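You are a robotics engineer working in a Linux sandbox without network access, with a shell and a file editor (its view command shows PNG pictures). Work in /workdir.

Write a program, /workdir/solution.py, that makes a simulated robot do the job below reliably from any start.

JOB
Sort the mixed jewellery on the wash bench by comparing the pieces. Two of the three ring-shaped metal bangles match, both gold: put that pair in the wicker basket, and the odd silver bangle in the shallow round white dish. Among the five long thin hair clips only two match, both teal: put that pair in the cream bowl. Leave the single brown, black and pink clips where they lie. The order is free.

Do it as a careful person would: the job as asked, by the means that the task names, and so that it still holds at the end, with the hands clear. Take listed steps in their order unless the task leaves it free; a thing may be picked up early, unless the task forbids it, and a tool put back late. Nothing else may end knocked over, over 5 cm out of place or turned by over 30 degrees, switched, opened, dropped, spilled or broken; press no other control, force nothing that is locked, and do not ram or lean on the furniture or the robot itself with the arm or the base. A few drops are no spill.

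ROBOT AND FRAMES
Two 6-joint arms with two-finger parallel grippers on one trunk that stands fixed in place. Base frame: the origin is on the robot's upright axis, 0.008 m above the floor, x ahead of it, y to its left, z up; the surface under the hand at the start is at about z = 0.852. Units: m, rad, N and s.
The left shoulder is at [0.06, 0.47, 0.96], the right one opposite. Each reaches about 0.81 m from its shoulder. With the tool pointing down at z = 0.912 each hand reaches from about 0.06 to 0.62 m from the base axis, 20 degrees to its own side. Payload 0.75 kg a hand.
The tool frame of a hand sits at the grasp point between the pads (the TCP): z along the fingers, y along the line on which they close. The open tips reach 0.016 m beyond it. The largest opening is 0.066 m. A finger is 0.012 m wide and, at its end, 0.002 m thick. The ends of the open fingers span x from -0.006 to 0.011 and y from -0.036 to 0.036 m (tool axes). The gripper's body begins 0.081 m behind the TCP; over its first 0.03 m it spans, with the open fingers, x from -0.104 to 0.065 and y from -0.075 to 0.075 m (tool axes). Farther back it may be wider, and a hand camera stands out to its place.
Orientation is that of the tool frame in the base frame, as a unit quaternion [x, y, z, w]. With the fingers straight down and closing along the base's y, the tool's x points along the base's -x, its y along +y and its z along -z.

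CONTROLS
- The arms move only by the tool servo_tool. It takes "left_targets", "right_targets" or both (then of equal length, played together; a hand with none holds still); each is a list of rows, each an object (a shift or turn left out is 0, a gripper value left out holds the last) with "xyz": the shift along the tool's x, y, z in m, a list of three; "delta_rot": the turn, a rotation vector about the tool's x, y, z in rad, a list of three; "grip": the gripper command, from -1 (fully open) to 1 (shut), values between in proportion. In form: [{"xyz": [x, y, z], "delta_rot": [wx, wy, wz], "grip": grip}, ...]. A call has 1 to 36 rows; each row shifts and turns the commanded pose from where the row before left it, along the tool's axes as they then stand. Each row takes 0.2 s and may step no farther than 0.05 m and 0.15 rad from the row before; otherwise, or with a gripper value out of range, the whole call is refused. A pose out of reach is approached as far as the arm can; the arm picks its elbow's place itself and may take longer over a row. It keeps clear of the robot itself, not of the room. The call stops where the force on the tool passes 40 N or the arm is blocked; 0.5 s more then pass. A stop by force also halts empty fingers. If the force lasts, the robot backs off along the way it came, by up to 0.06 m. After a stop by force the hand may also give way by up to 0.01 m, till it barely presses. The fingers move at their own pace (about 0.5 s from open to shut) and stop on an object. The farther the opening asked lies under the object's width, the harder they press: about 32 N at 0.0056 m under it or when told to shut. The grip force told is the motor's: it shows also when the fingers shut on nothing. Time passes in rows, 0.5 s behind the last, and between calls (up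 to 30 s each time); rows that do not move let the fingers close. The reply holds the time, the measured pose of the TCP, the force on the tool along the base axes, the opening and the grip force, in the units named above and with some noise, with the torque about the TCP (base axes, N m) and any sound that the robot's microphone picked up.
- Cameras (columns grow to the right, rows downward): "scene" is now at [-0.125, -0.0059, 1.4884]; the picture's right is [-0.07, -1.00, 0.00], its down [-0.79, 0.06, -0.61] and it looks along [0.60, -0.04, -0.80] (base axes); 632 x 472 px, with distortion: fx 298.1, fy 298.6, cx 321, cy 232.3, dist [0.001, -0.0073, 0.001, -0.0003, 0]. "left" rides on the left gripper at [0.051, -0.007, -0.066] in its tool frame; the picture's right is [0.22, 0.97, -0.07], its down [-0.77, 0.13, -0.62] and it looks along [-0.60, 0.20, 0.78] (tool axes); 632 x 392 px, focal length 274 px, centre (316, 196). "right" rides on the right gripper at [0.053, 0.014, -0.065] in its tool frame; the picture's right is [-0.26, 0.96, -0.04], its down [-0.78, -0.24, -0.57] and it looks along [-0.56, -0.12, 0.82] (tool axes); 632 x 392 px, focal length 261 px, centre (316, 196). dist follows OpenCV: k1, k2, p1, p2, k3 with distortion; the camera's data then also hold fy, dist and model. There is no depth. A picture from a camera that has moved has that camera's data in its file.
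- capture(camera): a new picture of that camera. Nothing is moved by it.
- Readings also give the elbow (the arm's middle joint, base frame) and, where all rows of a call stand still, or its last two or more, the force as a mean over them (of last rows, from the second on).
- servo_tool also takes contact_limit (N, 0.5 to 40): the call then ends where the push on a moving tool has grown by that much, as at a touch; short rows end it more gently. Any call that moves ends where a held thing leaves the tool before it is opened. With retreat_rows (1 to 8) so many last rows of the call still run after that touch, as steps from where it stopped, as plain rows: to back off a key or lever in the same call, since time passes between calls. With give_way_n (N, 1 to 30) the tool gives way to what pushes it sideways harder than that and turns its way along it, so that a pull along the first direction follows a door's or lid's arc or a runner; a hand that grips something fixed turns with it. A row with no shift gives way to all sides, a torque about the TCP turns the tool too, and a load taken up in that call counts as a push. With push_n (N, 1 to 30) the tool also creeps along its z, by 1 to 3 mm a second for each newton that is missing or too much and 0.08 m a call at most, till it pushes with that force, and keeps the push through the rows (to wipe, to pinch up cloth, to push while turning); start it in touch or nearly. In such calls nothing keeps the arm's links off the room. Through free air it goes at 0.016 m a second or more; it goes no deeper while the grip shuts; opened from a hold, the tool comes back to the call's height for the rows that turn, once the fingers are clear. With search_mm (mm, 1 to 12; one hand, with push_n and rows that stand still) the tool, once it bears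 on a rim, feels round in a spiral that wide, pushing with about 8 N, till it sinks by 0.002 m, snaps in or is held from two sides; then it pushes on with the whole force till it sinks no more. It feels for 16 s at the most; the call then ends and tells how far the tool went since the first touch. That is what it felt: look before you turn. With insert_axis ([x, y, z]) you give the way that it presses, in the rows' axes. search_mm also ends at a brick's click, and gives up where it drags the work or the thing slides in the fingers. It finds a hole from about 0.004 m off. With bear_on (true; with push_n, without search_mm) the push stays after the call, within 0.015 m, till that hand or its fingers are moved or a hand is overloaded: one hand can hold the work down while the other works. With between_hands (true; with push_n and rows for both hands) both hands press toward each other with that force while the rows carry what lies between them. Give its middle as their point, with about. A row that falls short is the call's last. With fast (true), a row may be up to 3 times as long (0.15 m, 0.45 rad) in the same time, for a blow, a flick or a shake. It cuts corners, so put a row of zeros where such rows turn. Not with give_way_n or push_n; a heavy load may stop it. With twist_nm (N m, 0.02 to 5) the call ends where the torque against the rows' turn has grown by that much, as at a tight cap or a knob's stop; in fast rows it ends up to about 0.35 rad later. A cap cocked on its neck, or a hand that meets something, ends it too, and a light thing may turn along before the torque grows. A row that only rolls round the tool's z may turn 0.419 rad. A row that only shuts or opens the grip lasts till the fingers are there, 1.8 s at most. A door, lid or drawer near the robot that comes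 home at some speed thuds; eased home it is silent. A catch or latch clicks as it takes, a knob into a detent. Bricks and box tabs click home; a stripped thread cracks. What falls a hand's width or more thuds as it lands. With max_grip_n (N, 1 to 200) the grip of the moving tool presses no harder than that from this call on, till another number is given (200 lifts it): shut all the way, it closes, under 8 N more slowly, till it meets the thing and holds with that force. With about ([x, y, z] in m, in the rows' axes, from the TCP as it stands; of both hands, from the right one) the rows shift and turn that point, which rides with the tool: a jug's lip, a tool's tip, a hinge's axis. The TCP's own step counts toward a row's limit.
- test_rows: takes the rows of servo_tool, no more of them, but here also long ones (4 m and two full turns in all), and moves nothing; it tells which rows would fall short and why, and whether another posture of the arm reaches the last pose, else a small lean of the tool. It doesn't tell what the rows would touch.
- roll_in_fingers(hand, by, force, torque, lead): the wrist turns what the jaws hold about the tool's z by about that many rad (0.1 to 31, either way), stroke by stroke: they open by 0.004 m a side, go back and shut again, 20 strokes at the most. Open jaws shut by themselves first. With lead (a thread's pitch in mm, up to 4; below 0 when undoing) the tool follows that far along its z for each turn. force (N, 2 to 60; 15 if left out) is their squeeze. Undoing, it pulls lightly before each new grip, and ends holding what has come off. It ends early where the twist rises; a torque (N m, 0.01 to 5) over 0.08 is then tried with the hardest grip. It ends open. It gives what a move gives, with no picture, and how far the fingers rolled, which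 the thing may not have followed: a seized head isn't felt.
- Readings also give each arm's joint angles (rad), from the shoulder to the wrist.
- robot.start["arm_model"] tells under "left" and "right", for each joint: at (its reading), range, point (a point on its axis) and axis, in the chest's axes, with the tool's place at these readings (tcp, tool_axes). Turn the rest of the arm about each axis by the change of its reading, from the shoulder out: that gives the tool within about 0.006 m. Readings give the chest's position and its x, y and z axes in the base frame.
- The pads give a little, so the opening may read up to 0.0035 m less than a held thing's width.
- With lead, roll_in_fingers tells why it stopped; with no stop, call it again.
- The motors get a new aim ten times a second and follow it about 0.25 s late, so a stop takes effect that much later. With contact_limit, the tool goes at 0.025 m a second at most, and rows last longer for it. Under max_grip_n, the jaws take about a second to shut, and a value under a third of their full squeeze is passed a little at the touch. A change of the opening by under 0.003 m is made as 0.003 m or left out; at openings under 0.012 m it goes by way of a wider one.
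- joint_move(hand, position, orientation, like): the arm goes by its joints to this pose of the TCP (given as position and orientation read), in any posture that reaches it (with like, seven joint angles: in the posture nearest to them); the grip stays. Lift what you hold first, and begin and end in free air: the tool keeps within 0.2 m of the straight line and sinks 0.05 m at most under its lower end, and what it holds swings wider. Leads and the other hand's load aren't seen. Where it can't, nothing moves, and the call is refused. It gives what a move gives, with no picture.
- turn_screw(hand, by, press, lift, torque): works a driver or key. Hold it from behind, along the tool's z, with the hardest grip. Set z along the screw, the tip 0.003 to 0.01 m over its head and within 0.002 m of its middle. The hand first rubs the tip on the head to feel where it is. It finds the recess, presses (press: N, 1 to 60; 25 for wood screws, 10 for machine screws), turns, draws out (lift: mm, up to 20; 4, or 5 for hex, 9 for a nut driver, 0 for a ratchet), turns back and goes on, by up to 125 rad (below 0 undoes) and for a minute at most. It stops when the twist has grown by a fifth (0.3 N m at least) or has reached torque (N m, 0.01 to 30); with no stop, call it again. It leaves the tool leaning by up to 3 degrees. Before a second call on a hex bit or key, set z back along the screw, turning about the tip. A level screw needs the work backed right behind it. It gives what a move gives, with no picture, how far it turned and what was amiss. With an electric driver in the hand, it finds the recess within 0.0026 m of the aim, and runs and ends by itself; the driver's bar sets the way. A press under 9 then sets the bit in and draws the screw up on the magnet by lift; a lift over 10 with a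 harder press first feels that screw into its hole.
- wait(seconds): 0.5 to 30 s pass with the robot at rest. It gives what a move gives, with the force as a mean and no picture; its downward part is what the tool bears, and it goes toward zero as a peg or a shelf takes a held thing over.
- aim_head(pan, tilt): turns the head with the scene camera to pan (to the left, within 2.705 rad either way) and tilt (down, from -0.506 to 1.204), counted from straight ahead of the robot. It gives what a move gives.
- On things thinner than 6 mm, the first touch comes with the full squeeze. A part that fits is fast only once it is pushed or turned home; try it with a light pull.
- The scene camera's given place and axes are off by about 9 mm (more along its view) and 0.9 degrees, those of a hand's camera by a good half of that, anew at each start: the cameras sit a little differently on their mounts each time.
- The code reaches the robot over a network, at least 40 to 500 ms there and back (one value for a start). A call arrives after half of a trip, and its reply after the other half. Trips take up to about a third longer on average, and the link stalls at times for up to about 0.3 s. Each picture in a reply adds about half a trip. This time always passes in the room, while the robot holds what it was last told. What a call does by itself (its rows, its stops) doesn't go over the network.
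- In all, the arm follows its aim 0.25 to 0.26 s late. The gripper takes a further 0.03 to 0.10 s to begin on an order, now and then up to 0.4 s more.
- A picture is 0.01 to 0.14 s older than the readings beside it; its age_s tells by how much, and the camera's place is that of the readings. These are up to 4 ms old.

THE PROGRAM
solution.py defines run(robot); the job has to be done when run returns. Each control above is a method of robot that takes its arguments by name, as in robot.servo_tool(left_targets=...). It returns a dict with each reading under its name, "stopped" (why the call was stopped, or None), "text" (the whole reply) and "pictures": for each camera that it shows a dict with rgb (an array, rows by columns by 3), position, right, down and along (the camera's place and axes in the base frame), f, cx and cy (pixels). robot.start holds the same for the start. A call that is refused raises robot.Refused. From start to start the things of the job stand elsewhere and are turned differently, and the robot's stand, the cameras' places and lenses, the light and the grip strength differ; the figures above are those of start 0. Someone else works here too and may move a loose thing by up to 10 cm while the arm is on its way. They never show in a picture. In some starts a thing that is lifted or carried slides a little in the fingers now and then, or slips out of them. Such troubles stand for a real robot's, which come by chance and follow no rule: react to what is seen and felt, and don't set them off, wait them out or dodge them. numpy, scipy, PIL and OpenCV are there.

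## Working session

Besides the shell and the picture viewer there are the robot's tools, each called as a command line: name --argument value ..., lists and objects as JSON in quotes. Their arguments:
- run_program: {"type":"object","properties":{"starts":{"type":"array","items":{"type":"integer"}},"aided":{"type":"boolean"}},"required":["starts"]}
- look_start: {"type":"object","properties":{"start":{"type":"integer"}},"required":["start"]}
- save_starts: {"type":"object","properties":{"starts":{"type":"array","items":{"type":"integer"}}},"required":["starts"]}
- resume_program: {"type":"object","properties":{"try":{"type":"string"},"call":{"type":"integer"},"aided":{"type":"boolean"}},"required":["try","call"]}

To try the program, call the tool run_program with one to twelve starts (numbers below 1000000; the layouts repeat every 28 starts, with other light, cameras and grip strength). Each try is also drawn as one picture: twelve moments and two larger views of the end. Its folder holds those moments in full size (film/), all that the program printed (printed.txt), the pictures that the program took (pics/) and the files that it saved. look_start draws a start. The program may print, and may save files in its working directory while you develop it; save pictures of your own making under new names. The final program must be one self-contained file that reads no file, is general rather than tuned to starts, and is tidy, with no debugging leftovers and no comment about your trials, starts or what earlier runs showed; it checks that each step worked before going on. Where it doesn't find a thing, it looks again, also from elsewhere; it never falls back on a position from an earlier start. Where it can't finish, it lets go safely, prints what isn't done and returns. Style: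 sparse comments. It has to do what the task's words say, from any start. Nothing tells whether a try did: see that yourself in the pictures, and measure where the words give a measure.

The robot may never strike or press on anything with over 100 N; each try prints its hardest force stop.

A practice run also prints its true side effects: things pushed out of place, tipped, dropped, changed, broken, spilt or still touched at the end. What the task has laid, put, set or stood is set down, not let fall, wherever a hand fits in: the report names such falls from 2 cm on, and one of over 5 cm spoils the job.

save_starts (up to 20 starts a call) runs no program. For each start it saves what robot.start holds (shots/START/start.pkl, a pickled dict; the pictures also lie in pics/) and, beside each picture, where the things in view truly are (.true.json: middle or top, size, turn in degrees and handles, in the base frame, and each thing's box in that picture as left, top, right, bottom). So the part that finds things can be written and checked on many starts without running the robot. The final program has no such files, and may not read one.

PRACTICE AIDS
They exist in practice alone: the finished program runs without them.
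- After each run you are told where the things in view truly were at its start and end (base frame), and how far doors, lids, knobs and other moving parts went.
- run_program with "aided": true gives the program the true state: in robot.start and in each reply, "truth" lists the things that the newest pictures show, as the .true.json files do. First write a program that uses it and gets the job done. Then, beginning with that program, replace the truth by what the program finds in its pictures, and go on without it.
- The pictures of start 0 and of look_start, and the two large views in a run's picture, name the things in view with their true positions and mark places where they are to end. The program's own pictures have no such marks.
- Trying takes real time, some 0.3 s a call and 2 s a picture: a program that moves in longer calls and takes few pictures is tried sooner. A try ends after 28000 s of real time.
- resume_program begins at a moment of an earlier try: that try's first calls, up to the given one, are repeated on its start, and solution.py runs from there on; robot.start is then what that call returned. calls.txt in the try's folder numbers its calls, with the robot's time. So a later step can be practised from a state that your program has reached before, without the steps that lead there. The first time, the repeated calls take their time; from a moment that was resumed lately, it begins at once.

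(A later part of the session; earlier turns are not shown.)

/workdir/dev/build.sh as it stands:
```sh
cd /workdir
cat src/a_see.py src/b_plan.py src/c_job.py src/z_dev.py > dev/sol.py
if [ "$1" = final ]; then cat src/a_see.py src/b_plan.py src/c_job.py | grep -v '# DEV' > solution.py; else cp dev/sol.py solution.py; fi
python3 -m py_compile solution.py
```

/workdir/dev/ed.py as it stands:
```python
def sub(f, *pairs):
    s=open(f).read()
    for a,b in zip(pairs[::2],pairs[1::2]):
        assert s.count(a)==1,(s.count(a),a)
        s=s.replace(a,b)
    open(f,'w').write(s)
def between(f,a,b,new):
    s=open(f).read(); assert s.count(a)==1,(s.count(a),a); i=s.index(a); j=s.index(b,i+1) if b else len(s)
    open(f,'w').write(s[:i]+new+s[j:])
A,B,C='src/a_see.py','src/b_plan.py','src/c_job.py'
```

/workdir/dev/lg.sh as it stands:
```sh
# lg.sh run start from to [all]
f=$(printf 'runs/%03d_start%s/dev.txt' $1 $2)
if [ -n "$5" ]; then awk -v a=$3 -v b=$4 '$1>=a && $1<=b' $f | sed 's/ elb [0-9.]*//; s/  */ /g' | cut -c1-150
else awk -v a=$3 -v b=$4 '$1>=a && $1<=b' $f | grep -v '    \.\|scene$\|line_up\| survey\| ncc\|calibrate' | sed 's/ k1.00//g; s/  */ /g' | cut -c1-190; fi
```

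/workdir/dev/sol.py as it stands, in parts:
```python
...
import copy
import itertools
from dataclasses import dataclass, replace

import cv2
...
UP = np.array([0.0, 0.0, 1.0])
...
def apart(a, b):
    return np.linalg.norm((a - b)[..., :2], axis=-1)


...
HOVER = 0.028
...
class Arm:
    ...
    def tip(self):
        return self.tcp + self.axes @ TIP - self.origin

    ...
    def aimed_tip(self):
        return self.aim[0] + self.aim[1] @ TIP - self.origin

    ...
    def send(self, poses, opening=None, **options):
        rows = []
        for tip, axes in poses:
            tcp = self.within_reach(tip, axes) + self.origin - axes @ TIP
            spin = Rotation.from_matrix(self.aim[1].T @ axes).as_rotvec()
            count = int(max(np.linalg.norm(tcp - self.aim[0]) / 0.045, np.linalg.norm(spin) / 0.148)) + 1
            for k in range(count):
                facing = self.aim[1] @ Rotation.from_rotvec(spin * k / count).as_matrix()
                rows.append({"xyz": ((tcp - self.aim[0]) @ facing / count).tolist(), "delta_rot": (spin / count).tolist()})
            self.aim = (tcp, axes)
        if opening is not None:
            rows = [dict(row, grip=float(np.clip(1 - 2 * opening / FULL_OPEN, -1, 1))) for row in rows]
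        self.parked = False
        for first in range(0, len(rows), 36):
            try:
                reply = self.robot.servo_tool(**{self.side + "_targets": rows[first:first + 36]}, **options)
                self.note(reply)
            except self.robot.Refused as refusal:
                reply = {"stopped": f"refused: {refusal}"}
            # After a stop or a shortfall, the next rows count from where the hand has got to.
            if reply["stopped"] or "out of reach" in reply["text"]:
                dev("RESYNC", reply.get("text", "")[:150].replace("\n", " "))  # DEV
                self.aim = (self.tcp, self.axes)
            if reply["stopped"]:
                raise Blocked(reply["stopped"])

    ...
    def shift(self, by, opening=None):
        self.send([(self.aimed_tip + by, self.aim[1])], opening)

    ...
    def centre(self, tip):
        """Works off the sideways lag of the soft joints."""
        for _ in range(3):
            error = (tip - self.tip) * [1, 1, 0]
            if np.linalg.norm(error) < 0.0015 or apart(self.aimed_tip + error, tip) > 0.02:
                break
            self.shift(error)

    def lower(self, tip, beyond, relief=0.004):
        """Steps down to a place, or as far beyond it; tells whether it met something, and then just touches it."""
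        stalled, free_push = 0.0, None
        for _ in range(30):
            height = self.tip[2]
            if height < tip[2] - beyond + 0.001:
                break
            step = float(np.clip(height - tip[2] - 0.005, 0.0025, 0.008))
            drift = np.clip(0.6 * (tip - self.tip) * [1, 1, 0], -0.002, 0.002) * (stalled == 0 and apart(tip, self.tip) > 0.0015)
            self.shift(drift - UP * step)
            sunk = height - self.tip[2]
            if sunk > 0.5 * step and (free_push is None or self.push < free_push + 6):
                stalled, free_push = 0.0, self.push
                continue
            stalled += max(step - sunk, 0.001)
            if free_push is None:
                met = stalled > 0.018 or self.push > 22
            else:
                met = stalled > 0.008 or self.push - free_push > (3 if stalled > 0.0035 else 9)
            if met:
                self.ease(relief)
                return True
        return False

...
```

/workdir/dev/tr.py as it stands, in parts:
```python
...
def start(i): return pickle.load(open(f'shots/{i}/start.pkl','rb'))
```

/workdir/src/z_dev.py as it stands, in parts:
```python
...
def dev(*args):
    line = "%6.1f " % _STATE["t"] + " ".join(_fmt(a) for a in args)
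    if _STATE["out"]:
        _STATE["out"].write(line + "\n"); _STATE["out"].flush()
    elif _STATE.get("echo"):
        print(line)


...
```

```bash
cd /workdir && sh dev/lg.sh 22 62 238 250 a | cut -c1-140; sh dev/lg.sh 22 44 185 235 a | cut -c1-140
```

```text
 238.3 . r 1 [ 0.3477 -0.1014 0.9023] lag [-0.3 3.9 11.2] F [0.1, 1.1, 11.3] 0.0107 
 239.3 . r 1 [ 0.3484 -0.1013 0.9005] lag [ 0.9 4.6 11.9] F [1.6, 4.6, 12.5] 0.0107 
 240.4 . r 1 [ 0.3496 -0.1017 0.8985] lag [ 3.2 4.9 12.4] F [6.0, 5.7, 10.0] 0.0107 
 241.4 . r 1 [ 0.3507 -0.1016 0.8972] lag [ 5.9 5.4 13.6] F [7.8, 9.1, 11.9] 0.0107 
 242.6 . r 1 [ 0.3509 -0.1019 0.896 ] lag [ 8.1 5.6 14.9] F [12.9, 13.3, 14.7] 0.0107 
 243.7 . r 1 [ 0.3512 -0.1019 0.8952] lag [ 8.3 5.5 16.6] F [11.0, 10.9, 15.9] 0.0107 
 243.7 set True [0.0046 0.0005 0.0002] 0.0107
 245.7 . r 2 [ 0.351 -0.1019 0.895 ] lag [ 8.2 5.5 16.4] F [-1.5, -2.6, -1.6] 0.0207 
 245.7 RESYNC t: 245.7 left_position: [0.2552, 0.4495, 1.0827] left_orientation: [0.001, 1.0, -0.006, -0.004] left_wrist_force: [11.5, 0.2, 
 247.8 . r 6 [ 0.2982 -0.1202 0.9668] lag [ -6.5 -3.5 -25.1] F [7.7, 15.2, -1.0] 0.0207 
 249.9 . r 2 [ 0.2971 -0.1205 0.9667] lag [ -7.6 -3.8 -25.2] F [-0.4, -0.4, -0.3] 0.0659 
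 249.9 pic 31 right {clip 0.353,-0.085,0.021 y28 t17} {clip 0.354,-0.095,0.003 y-86 t18} {clip 0.255,-0.078,-0.002 y49 t0} {bowl 0.355,-0.09
 249.9 cover 2.004
 185.8 . r 17 [ 0.2534 -0.45 1.0812] lag [ 3.5 -0.3 -0.8] F [8.8, 1.7, 6.0] 0.0657 
 185.8 pic 37 scene
 185.8 survey <bowl 0.393,-0.083,0.000 y0 k1.04 s0.90 t-0.11> <dish 0.582,0.093,0.000 y0 k0.98 s0.97 t-0.08> <basket 0.343,0.129,0.000 y6 k1
 185.8 grasp <silver 0.551,-0.034,0.000 y0 k1.00 s0.86 t-0.10> left 41 -8 0.026 4.287 dish
 192.2 . l 17 [0.4927 0.0389 0.9462] lag [-1.8 4.6 -0.5] F [-12.3, 15.3, -1.9] 0.0261 
 192.2 pic 38 left {ngle 0.547,-0.035,-0.001 y-159 t0}
 192.2 spot <silver 0.545,-0.047,0.000 y0 k1.00 s0.75 t0.07>
 192.2 line_up [-0.006 -0.0134 0.0003] [-0.0109 0.0028 0.87 ]
 194.3 . l 5 [ 0.5509 -0.0035 0.9027] lag [-2.7 -0.2 -0.6] F [-20.2, 22.5, -1.7] 0.0261 
 195.1 . l 1 [ 0.5538 -0.0041 0.9015] lag [-2.5 -1. -1.8] F [-20.8, 22.6, -2.3] 0.0261 
 195.1 pic 39 left {ngle 0.553,-0.023,-0.001 y-159 t0}
 195.1 spot <silver 0.552,-0.031,-0.002 y0 k1.00 s0.74 t0.08>
 195.1 line_up [-0.0051 -0.0076 -0.0019] [-0.01 0.0073 0.8678]
 196.2 . l 1 [ 0.5558 -0.0004 0.8987] lag [-0.9 -2.4 -4.6] F [8.9, -11.6, 3.7] 0.0261 
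 197.0 . l 1 [0.5545 0.0013 0.8931] lag [ -0.9 -2.3 -10.1] F [13.0, -16.8, 2.7] 0.0261 
 197.0 pic 40 left {ngle 0.552,-0.027,0.001 y-159 t0} {dish 0.585,0.101,0.001 y-82 t0}
 197.0 spot <silver 0.537,-0.034,0.008 y0 k1.00 s0.56 t0.10>
 197.0 line_up [-0.0191 -0.0067 0.0059] [-0.0169 0.0082 0.8756]
 198.0 . l 1 [0.5425 0.0063 0.8796] lag [ 1.4 1.8 -23.4] F [19.7, -23.7, -3.0] 0.0261 
 198.8 . l 1 [0.5386 0.0028 0.8792] lag [ -0.5 2.7 -23.8] F [3.2, -2.7, -5.9] 0.0261 
 199.5 . l 1 [0.5399 0.0023 0.8816] lag [ -1.3 3. -21.4] F [-5.9, 9.5, -6.3] 0.0261 
 199.5 pic 41 left {ngle 0.559,-0.028,-0.007 y-159 t0}
 199.5 spot <silver 0.556,-0.040,-0.007 y0 k1.00 s0.67 t0.11>
 199.5 line_up [-0.0002 -0.0111 -0.0014] [-0.005 0.0037 0.8683]
 200.7 . l 1 [0.5399 0.0023 0.8817] lag [ -1.3 3. -21.3] F [-6.6, 10.4, -5.7] 0.0261 
 201.5 . l 1 [ 0.5423 -0.0005 0.8892] lag [ -1. 2.3 -11. ] F [-12.1, 16.3, -3.6] 0.0261 
 202.3 . l 1 [ 0.5435 -0.0019 0.8909] lag [ 0.1 1.1 -1.4] F [-2.2, 3.6, 2.7] 0.0261 
 203.1 . l 1 [ 0.5432 -0.0005 0.8908] lag [-0.3 1.2 -4. ] F [-13.6, 15.9, -0.8] 0.0261 
 203.1 touch [-0.0093 0.0019 0.0171]
 203.9 . l 1 [ 0.5421 -0.0005 0.8901] lag [-1. 0. -6.6] F [-13.3, 15.3, -2.8] 0.0261 
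 204.9 . l 2 [0.5416 0.0001 0.8901] lag [-1.4 0.5 -6.6] F [-14.9, 18.4, -3.1] 0.0261 
 206.6 . l 6 [0.4807 0.0224 0.9537] lag [ 2.4 -0.6 -18.8] F [15.1, -20.4, 1.1] 0.0261 
 209.8 . l 13 [0.2515 0.4476 1.0823] lag [ 1.4 -2.2 -1. ] F [6.6, -1.9, 1.8] 0.066 
 209.8 pic 42 scene
 209.8 survey <bowl 0.393,-0.083,0.000 y0 k1.04 s0.90 t-0.11> <dish 0.582,0.093,0.000 y0 k0.98 s0.97 t-0.07> <basket 0.343,0.129,0.000 y6 k1
 209.8 grasp <silver 0.551,-0.034,0.000 y0 k1.00 s0.86 t-0.11> left 41 -8 0.026 4.419 dish
 216.1 . l 18 [0.4845 0.0137 0.9466] lag [ 1.1 5. -0.1] F [-13.6, 14.6, -1.3] 0.0261 
 216.1 pic 43 left {ngle 0.547,-0.035,-0.001 y-159 t0}
 216.1 spot <silver 0.551,-0.045,-0.000 y0 k1.00 s0.76 t0.04> <silver 0.575,-0.062,-0.025 y0 k1.00 s0.68 t-0.06>
 216.1 line_up [-0. -0.0116 -0. ] [-0.0049 0.0032 0.8697]
 218.3 . l 5 [ 0.5298 -0.055 0.9012] lag [ 2. 1.4 -1.7] F [-22.7, 23.6, -2.1] 0.0261 
 219.0 . l 1 [ 0.5283 -0.0576 0.9015] lag [ 2.4 0.4 -1.4] F [-23.3, 25.3, -3.2] 0.0261 
 219.0 pic 44 left {ngle 0.547,-0.023,-0.001 y-159 t0}
 219.0 spot <silver 0.551,-0.032,-0.000 y0 k1.00 s0.66 t0.18>
 219.0 line_up [-0.0002 -0.0097 -0.0001] [-0.0051 0.0051 0.8696]
 220.1 . l 1 [ 0.5283 -0.0576 0.9016] lag [ 2.4 0.4 -1.3] F [-21.8, 24.8, -3.1] 0.0261 
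 220.9 . l 1 [ 0.5283 -0.0572 0.8965] lag [ 2.7 -1. 1.5] F [8.6, -8.5, 5.2] 0.0261 
 221.7 . l 1 [ 0.5265 -0.0558 0.8858] lag [ 1.4 -1.2 -1.1] F [9.6, -10.1, 5.1] 0.0261 
 222.4 . l 1 [ 0.5265 -0.0559 0.8835] lag [ 0.6 -2. 2.3] F [5.6, -6.3, 6.3] 0.0261 
 223.2 . l 1 [ 0.5271 -0.0559 0.8817] lag [ 1.2 -2. 4. ] F [7.0, -6.6, 6.6] 0.0261 
 223.9 . l 1 [ 0.5268 -0.0561 0.8805] lag [ 0.9 -2.1 5.3] F [5.9, -6.4, 6.0] 0.0261 
 224.7 . l 1 [ 0.5269 -0.0562 0.8776] lag [ 1. -2.2 4.9] F [5.7, -6.6, 6.4] 0.0261 
 225.5 . l 1 [ 0.5268 -0.0562 0.8753] lag [ 0.5 -3.1 5.1] F [7.7, -8.8, 7.8] 0.0257 
 226.4 . l 1 [ 0.5273 -0.0565 0.8753] lag [ 0.4 -4.2 7.5] F [9.6, -11.1, 10.1] 0.0257 
 227.2 . l 1 [ 0.5281 -0.0567 0.8752] lag [ 1.1 -4.4 9.9] F [12.7, -14.9, 11.5] 0.0257 
 228.1 . l 1 [ 0.5279 -0.0565 0.8779] lag [-0.1 0.1 -1.2] F [-4.9, 4.9, 2.5] 0.0261 
 228.1 touch [ 0.0002 -0.0019 0.0029]
 230.1 . l 2 [ 0.529 -0.0577 0.8795] lag [ 0.9 -1. 0.3] F [7.8, -9.0, 5.2] 0.0099 
 230.9 . l 1 [ 0.5295 -0.0581 0.8797] lag [ 1.4 -1.3 2.9] F [2.6, -2.1, 4.9] 0.0099 
 231.7 . l 1 [ 0.5296 -0.0576 0.8795] lag [ 1.5 -0.9 5.2] F [1.3, -0.3, 4.5] 0.0099 
 232.4 . l 1 [ 0.5301 -0.0578 0.879 ] lag [ 1.9 -1.1 7.2] F [5.1, -4.1, 6.6] 0.0102 
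 233.2 . l 1 [ 0.5306 -0.0582 0.8785] lag [ 2.4 -1.4 9.2] F [4.1, -3.6, 7.1] 0.0102 
 234.0 . l 1 [ 0.5299 -0.0578 0.8744] lag [ 1.7 -1. 7.6] F [5.6, -5.3, 7.0] 0.0102 
```

```bash
cd /workdir && sh dev/lg.sh 22 62 250 275 a | grep ' \. ' | cut -c1-140; awk '$2>243 && $2<248' runs/022_start62/calls.txt; cat > solution.py <<'E'
def run(robot):
    print([l for l in robot.start["text"].split("\n") if not l.startswith(("left_","right_","chest","head"))])
E
```

```text
 253.1 . r 9 [ 0.241 -0.454 1.0449] lag [ -8.9 -4.2 -24.9] F [2.6, 1.0, -8.8] 0.0659 
 259.1 . r 12 [ 0.4298 -0.2024 0.9138] lag [-10.7 -6.4 -14.9] F [-7.4, -12.8, 0.1] 0.0259 
 262.0 . r 5 [ 0.4988 -0.2409 0.8772] lag [-12.2 -4.8 -14.4] F [-11.3, -10.1, 3.3] 0.0259 
 263.0 . r 1 [ 0.5119 -0.2357 0.8761] lag [-11.3 -4.3 -15.5] F [-10.9, -10.3, 2.4] 0.0259 
 264.8 . r 1 [ 0.5124 -0.2352 0.8764] lag [-10.8 -3.8 -15.2] F [-11.1, -11.2, 1.6] 0.0259 
 265.8 . r 1 [ 0.5128 -0.235 0.8709] lag [ -9. -4.1 -12.7] F [-1.0, -0.6, 5.3] 0.0259 
 266.9 . r 1 [ 0.5123 -0.2337 0.8696] lag [ -7.8 -3.1 -11.5] F [1.9, 2.9, 4.7] 0.0259 
 267.9 . r 1 [ 0.5111 -0.2343 0.8673] lag [ -7.6 -3.3 -11.3] F [2.4, 2.3, 6.5] 0.0259 
 269.0 . r 1 [ 0.5112 -0.2343 0.865 ] lag [ -7.5 -3.3 -11. ] F [-0.8, 1.2, 6.3] 0.0263 
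 270.1 . r 1 [ 0.5115 -0.234 0.8651] lag [-7.2 -3. -8.5] F [-3.2, -0.2, 9.3] 0.0263 
 271.1 . r 1 [ 0.5116 -0.2339 0.865 ] lag [-7.2 -2.9 -6.1] F [0.0, 3.6, 11.5] 0.0266 
 272.4 . r 1 [ 0.5109 -0.2344 0.8657] lag [-1.1 -0.6 -3.5] F [12.6, 12.1, 10.4] 0.0255 
189 243.7 s servo_tool
190 245.7 s servo_tool
191 247.8 s servo_tool
```

resume_program --try "022_start62" --call 190

```text
start 62: the program ran to its end; ended at 246 s after 0 calls; force stops 0; side effects: the hand isn't clear of hair clip; picture: runs/025_start62/film.png
truly, at the start (base frame, m): bangle middle [0.404, 0.239, 0.864], turned -89.0 degrees; guest basket top [0.387, 0.08, 0.864], turned 6.0 degrees; bangle middle [0.293, 0.272, 0.864], turned -108.0 degrees; salts bowl top [0.371, -0.101, 0.863], turned 4.0 degrees; hair clip middle [0.302, -0.192, 0.86], turned -84.0 degrees; bangle middle [0.516, -0.204, 0.864], turned -175.0 degrees; spare soap dish top [0.581, 0.085, 0.863], turned -72.0 degrees; hair clip middle [0.478, -0.379, 0.86], turned -166.0 degrees; hair clip middle [0.314, 0.38, 0.86], turned 33.0 degrees; hair clip middle [0.27, -0.089, 0.86], turned 49.0 degrees; hair clip jaw middle [0.269, -0.091, 0.867], turned to -0.0 degrees (shut 0.0, open 19.0); salts bowl middle [0.371, -0.101, 0.883], turned 4.0 degrees; hair clip jaw middle [0.302, -0.189, 0.867], turned to -0.0 degrees (shut 0.0, open 19.0); guest basket middle [0.387, 0.08, 0.882], turned 6.0 degrees; hair clip jaw middle [0.312, 0.379, 0.867], turned to -0.0 degrees (shut 0.0, open 19.0); hair clip jaw middle [0.439, -0.309, 0.867], turned to -0.0 degrees (shut 0.0, open 19.0)
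truly, at the end (base frame, m): bangle middle [0.355, 0.069, 0.87], turned -51.0 degrees; guest basket top [0.387, 0.08, 0.864], turned 6.0 degrees; bangle middle [0.42, 0.09, 0.87], turned -141.0 degrees; hair clip middle [0.368, -0.095, 0.886], turned 20.0 degrees; salts bowl top [0.37, -0.101, 0.863], turned 4.0 degrees; hair clip middle [0.369, -0.106, 0.877], turned -86.0 degrees; spare soap dish top [0.581, 0.085, 0.863], turned -72.0 degrees; hair clip middle [0.314, 0.38, 0.86], turned 33.0 degrees; hair clip middle [0.27, -0.089, 0.86], turned 49.0 degrees; hair clip jaw middle [0.364, -0.094, 0.893], turned to -0.0 degrees (shut 0.0, open 19.0); hair clip jaw middle [0.368, -0.102, 0.883], turned to -0.0 degrees (shut 0.0, open 19.0); salts bowl middle [0.37, -0.101, 0.883], turned 4.0 degrees; hair clip jaw middle [0.269, -0.091, 0.867], turned to -0.0 degrees (shut 0.0, open 19.0); guest basket middle [0.387, 0.08, 0.882], turned 6.0 degrees; hair clip jaw middle [0.312, 0.379, 0.867], turned to -0.0 degrees (shut 0.0, open 19.0); wax drawer middle [0.446, -0.224, 0.73], slid to 0.0 (shut 0.0, open 0.328)
truly, parts that move: hair clip jaw turns from 0 (shut) to 19 (open) degrees: -0 at the start, -0 to -0 on the way, -0 at the end; hair clip jaw turns from 0 (shut) to 19 (open) degrees: -0 at the start, -0 to -0 on the way, -0 at the end; hair clip jaw turns from 0 (shut) to 19 (open) degrees: -0 at the start, -0 to -0 on the way, -0 at the end; hair clip jaw turns from 0 (shut) to 19 (open) degrees: -0 at the start, -0 to -0 on the way, -0 at the end; hair clip jaw turns from 0 (shut) to 19 (open) degrees: -0 at the start, -0 to -0 on the way, -0 at the end; soap blanks drawer slides from 0 (shut) to 328 (open) mm: 0 at the start, 0 to 0 on the way, 0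 at the end; hair clip jaw turns from 0 (shut) to 19 (open) degrees: -0 at the start, -0 to -0 on the way, -0 at the end; wax drawer slides from 0 (shut) to 328 (open) mm: 0 at the start, 0 to 0 on the way, 0 at the end
['t: 245.7', "right hand out of reach, approached as far as the arm can: row 1 (row 1: the arm can't take that pose from this posture; short by 0.0 m and 0.052 rad)", "right joints allow a turn about the tool's z of: [2.094, -3.84]"]
```

```bash
cd /workdir && cat > /tmp/e.py <<'E'
import sys; sys.path.insert(0,'dev')
from ed import *
sub(A,'import itertools\n','import itertools\nimport re\n')
sub(B,
'''            # After a stop or a shortfall, the next rows count from where the hand has got to.
            if reply["stopped"] or "out of reach" in reply["text"]:
                dev("RESYNC", reply.get("text", "")[:150].replace("\\n", " "))  # DEV
''','''            [dev("RESYNC", l) for l in reply.get("text", "").split("\\n") if "out of reach" in l]  # DEV
            # After a stop or a shortfall, the next rows count from where the hand has got to.
            if reply["stopped"] or any(float(by) > 0.01 for by in re.findall(r"short by (\\d+\\.\\d+) m", reply["text"])):
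''',
'''        """Works off the sideways lag of the soft joints."""
''','''        """Works off the soft joints' sideways lag, aiming higher when the arm draws in, since it then sags."""
''',
'''            self.shift(error)
''','''            inward = apart(self.tip + self.origin, self.shoulder) - apart(tip + self.origin, self.shoulder)
            self.shift(error + UP * max(0.0, min(1.5 * inward, tip[2] + HOVER + 0.015 - self.aimed_tip[2])))
''',
'''                met = stalled > 0.018 or self.push > 22
''','''                met = (stalled > 0.018 and self.tip[2] - self.aimed_tip[2] > 0.01) or self.push > 22
''')
E
python3 /tmp/e.py && sh dev/build.sh
```

```text
(no output)
```

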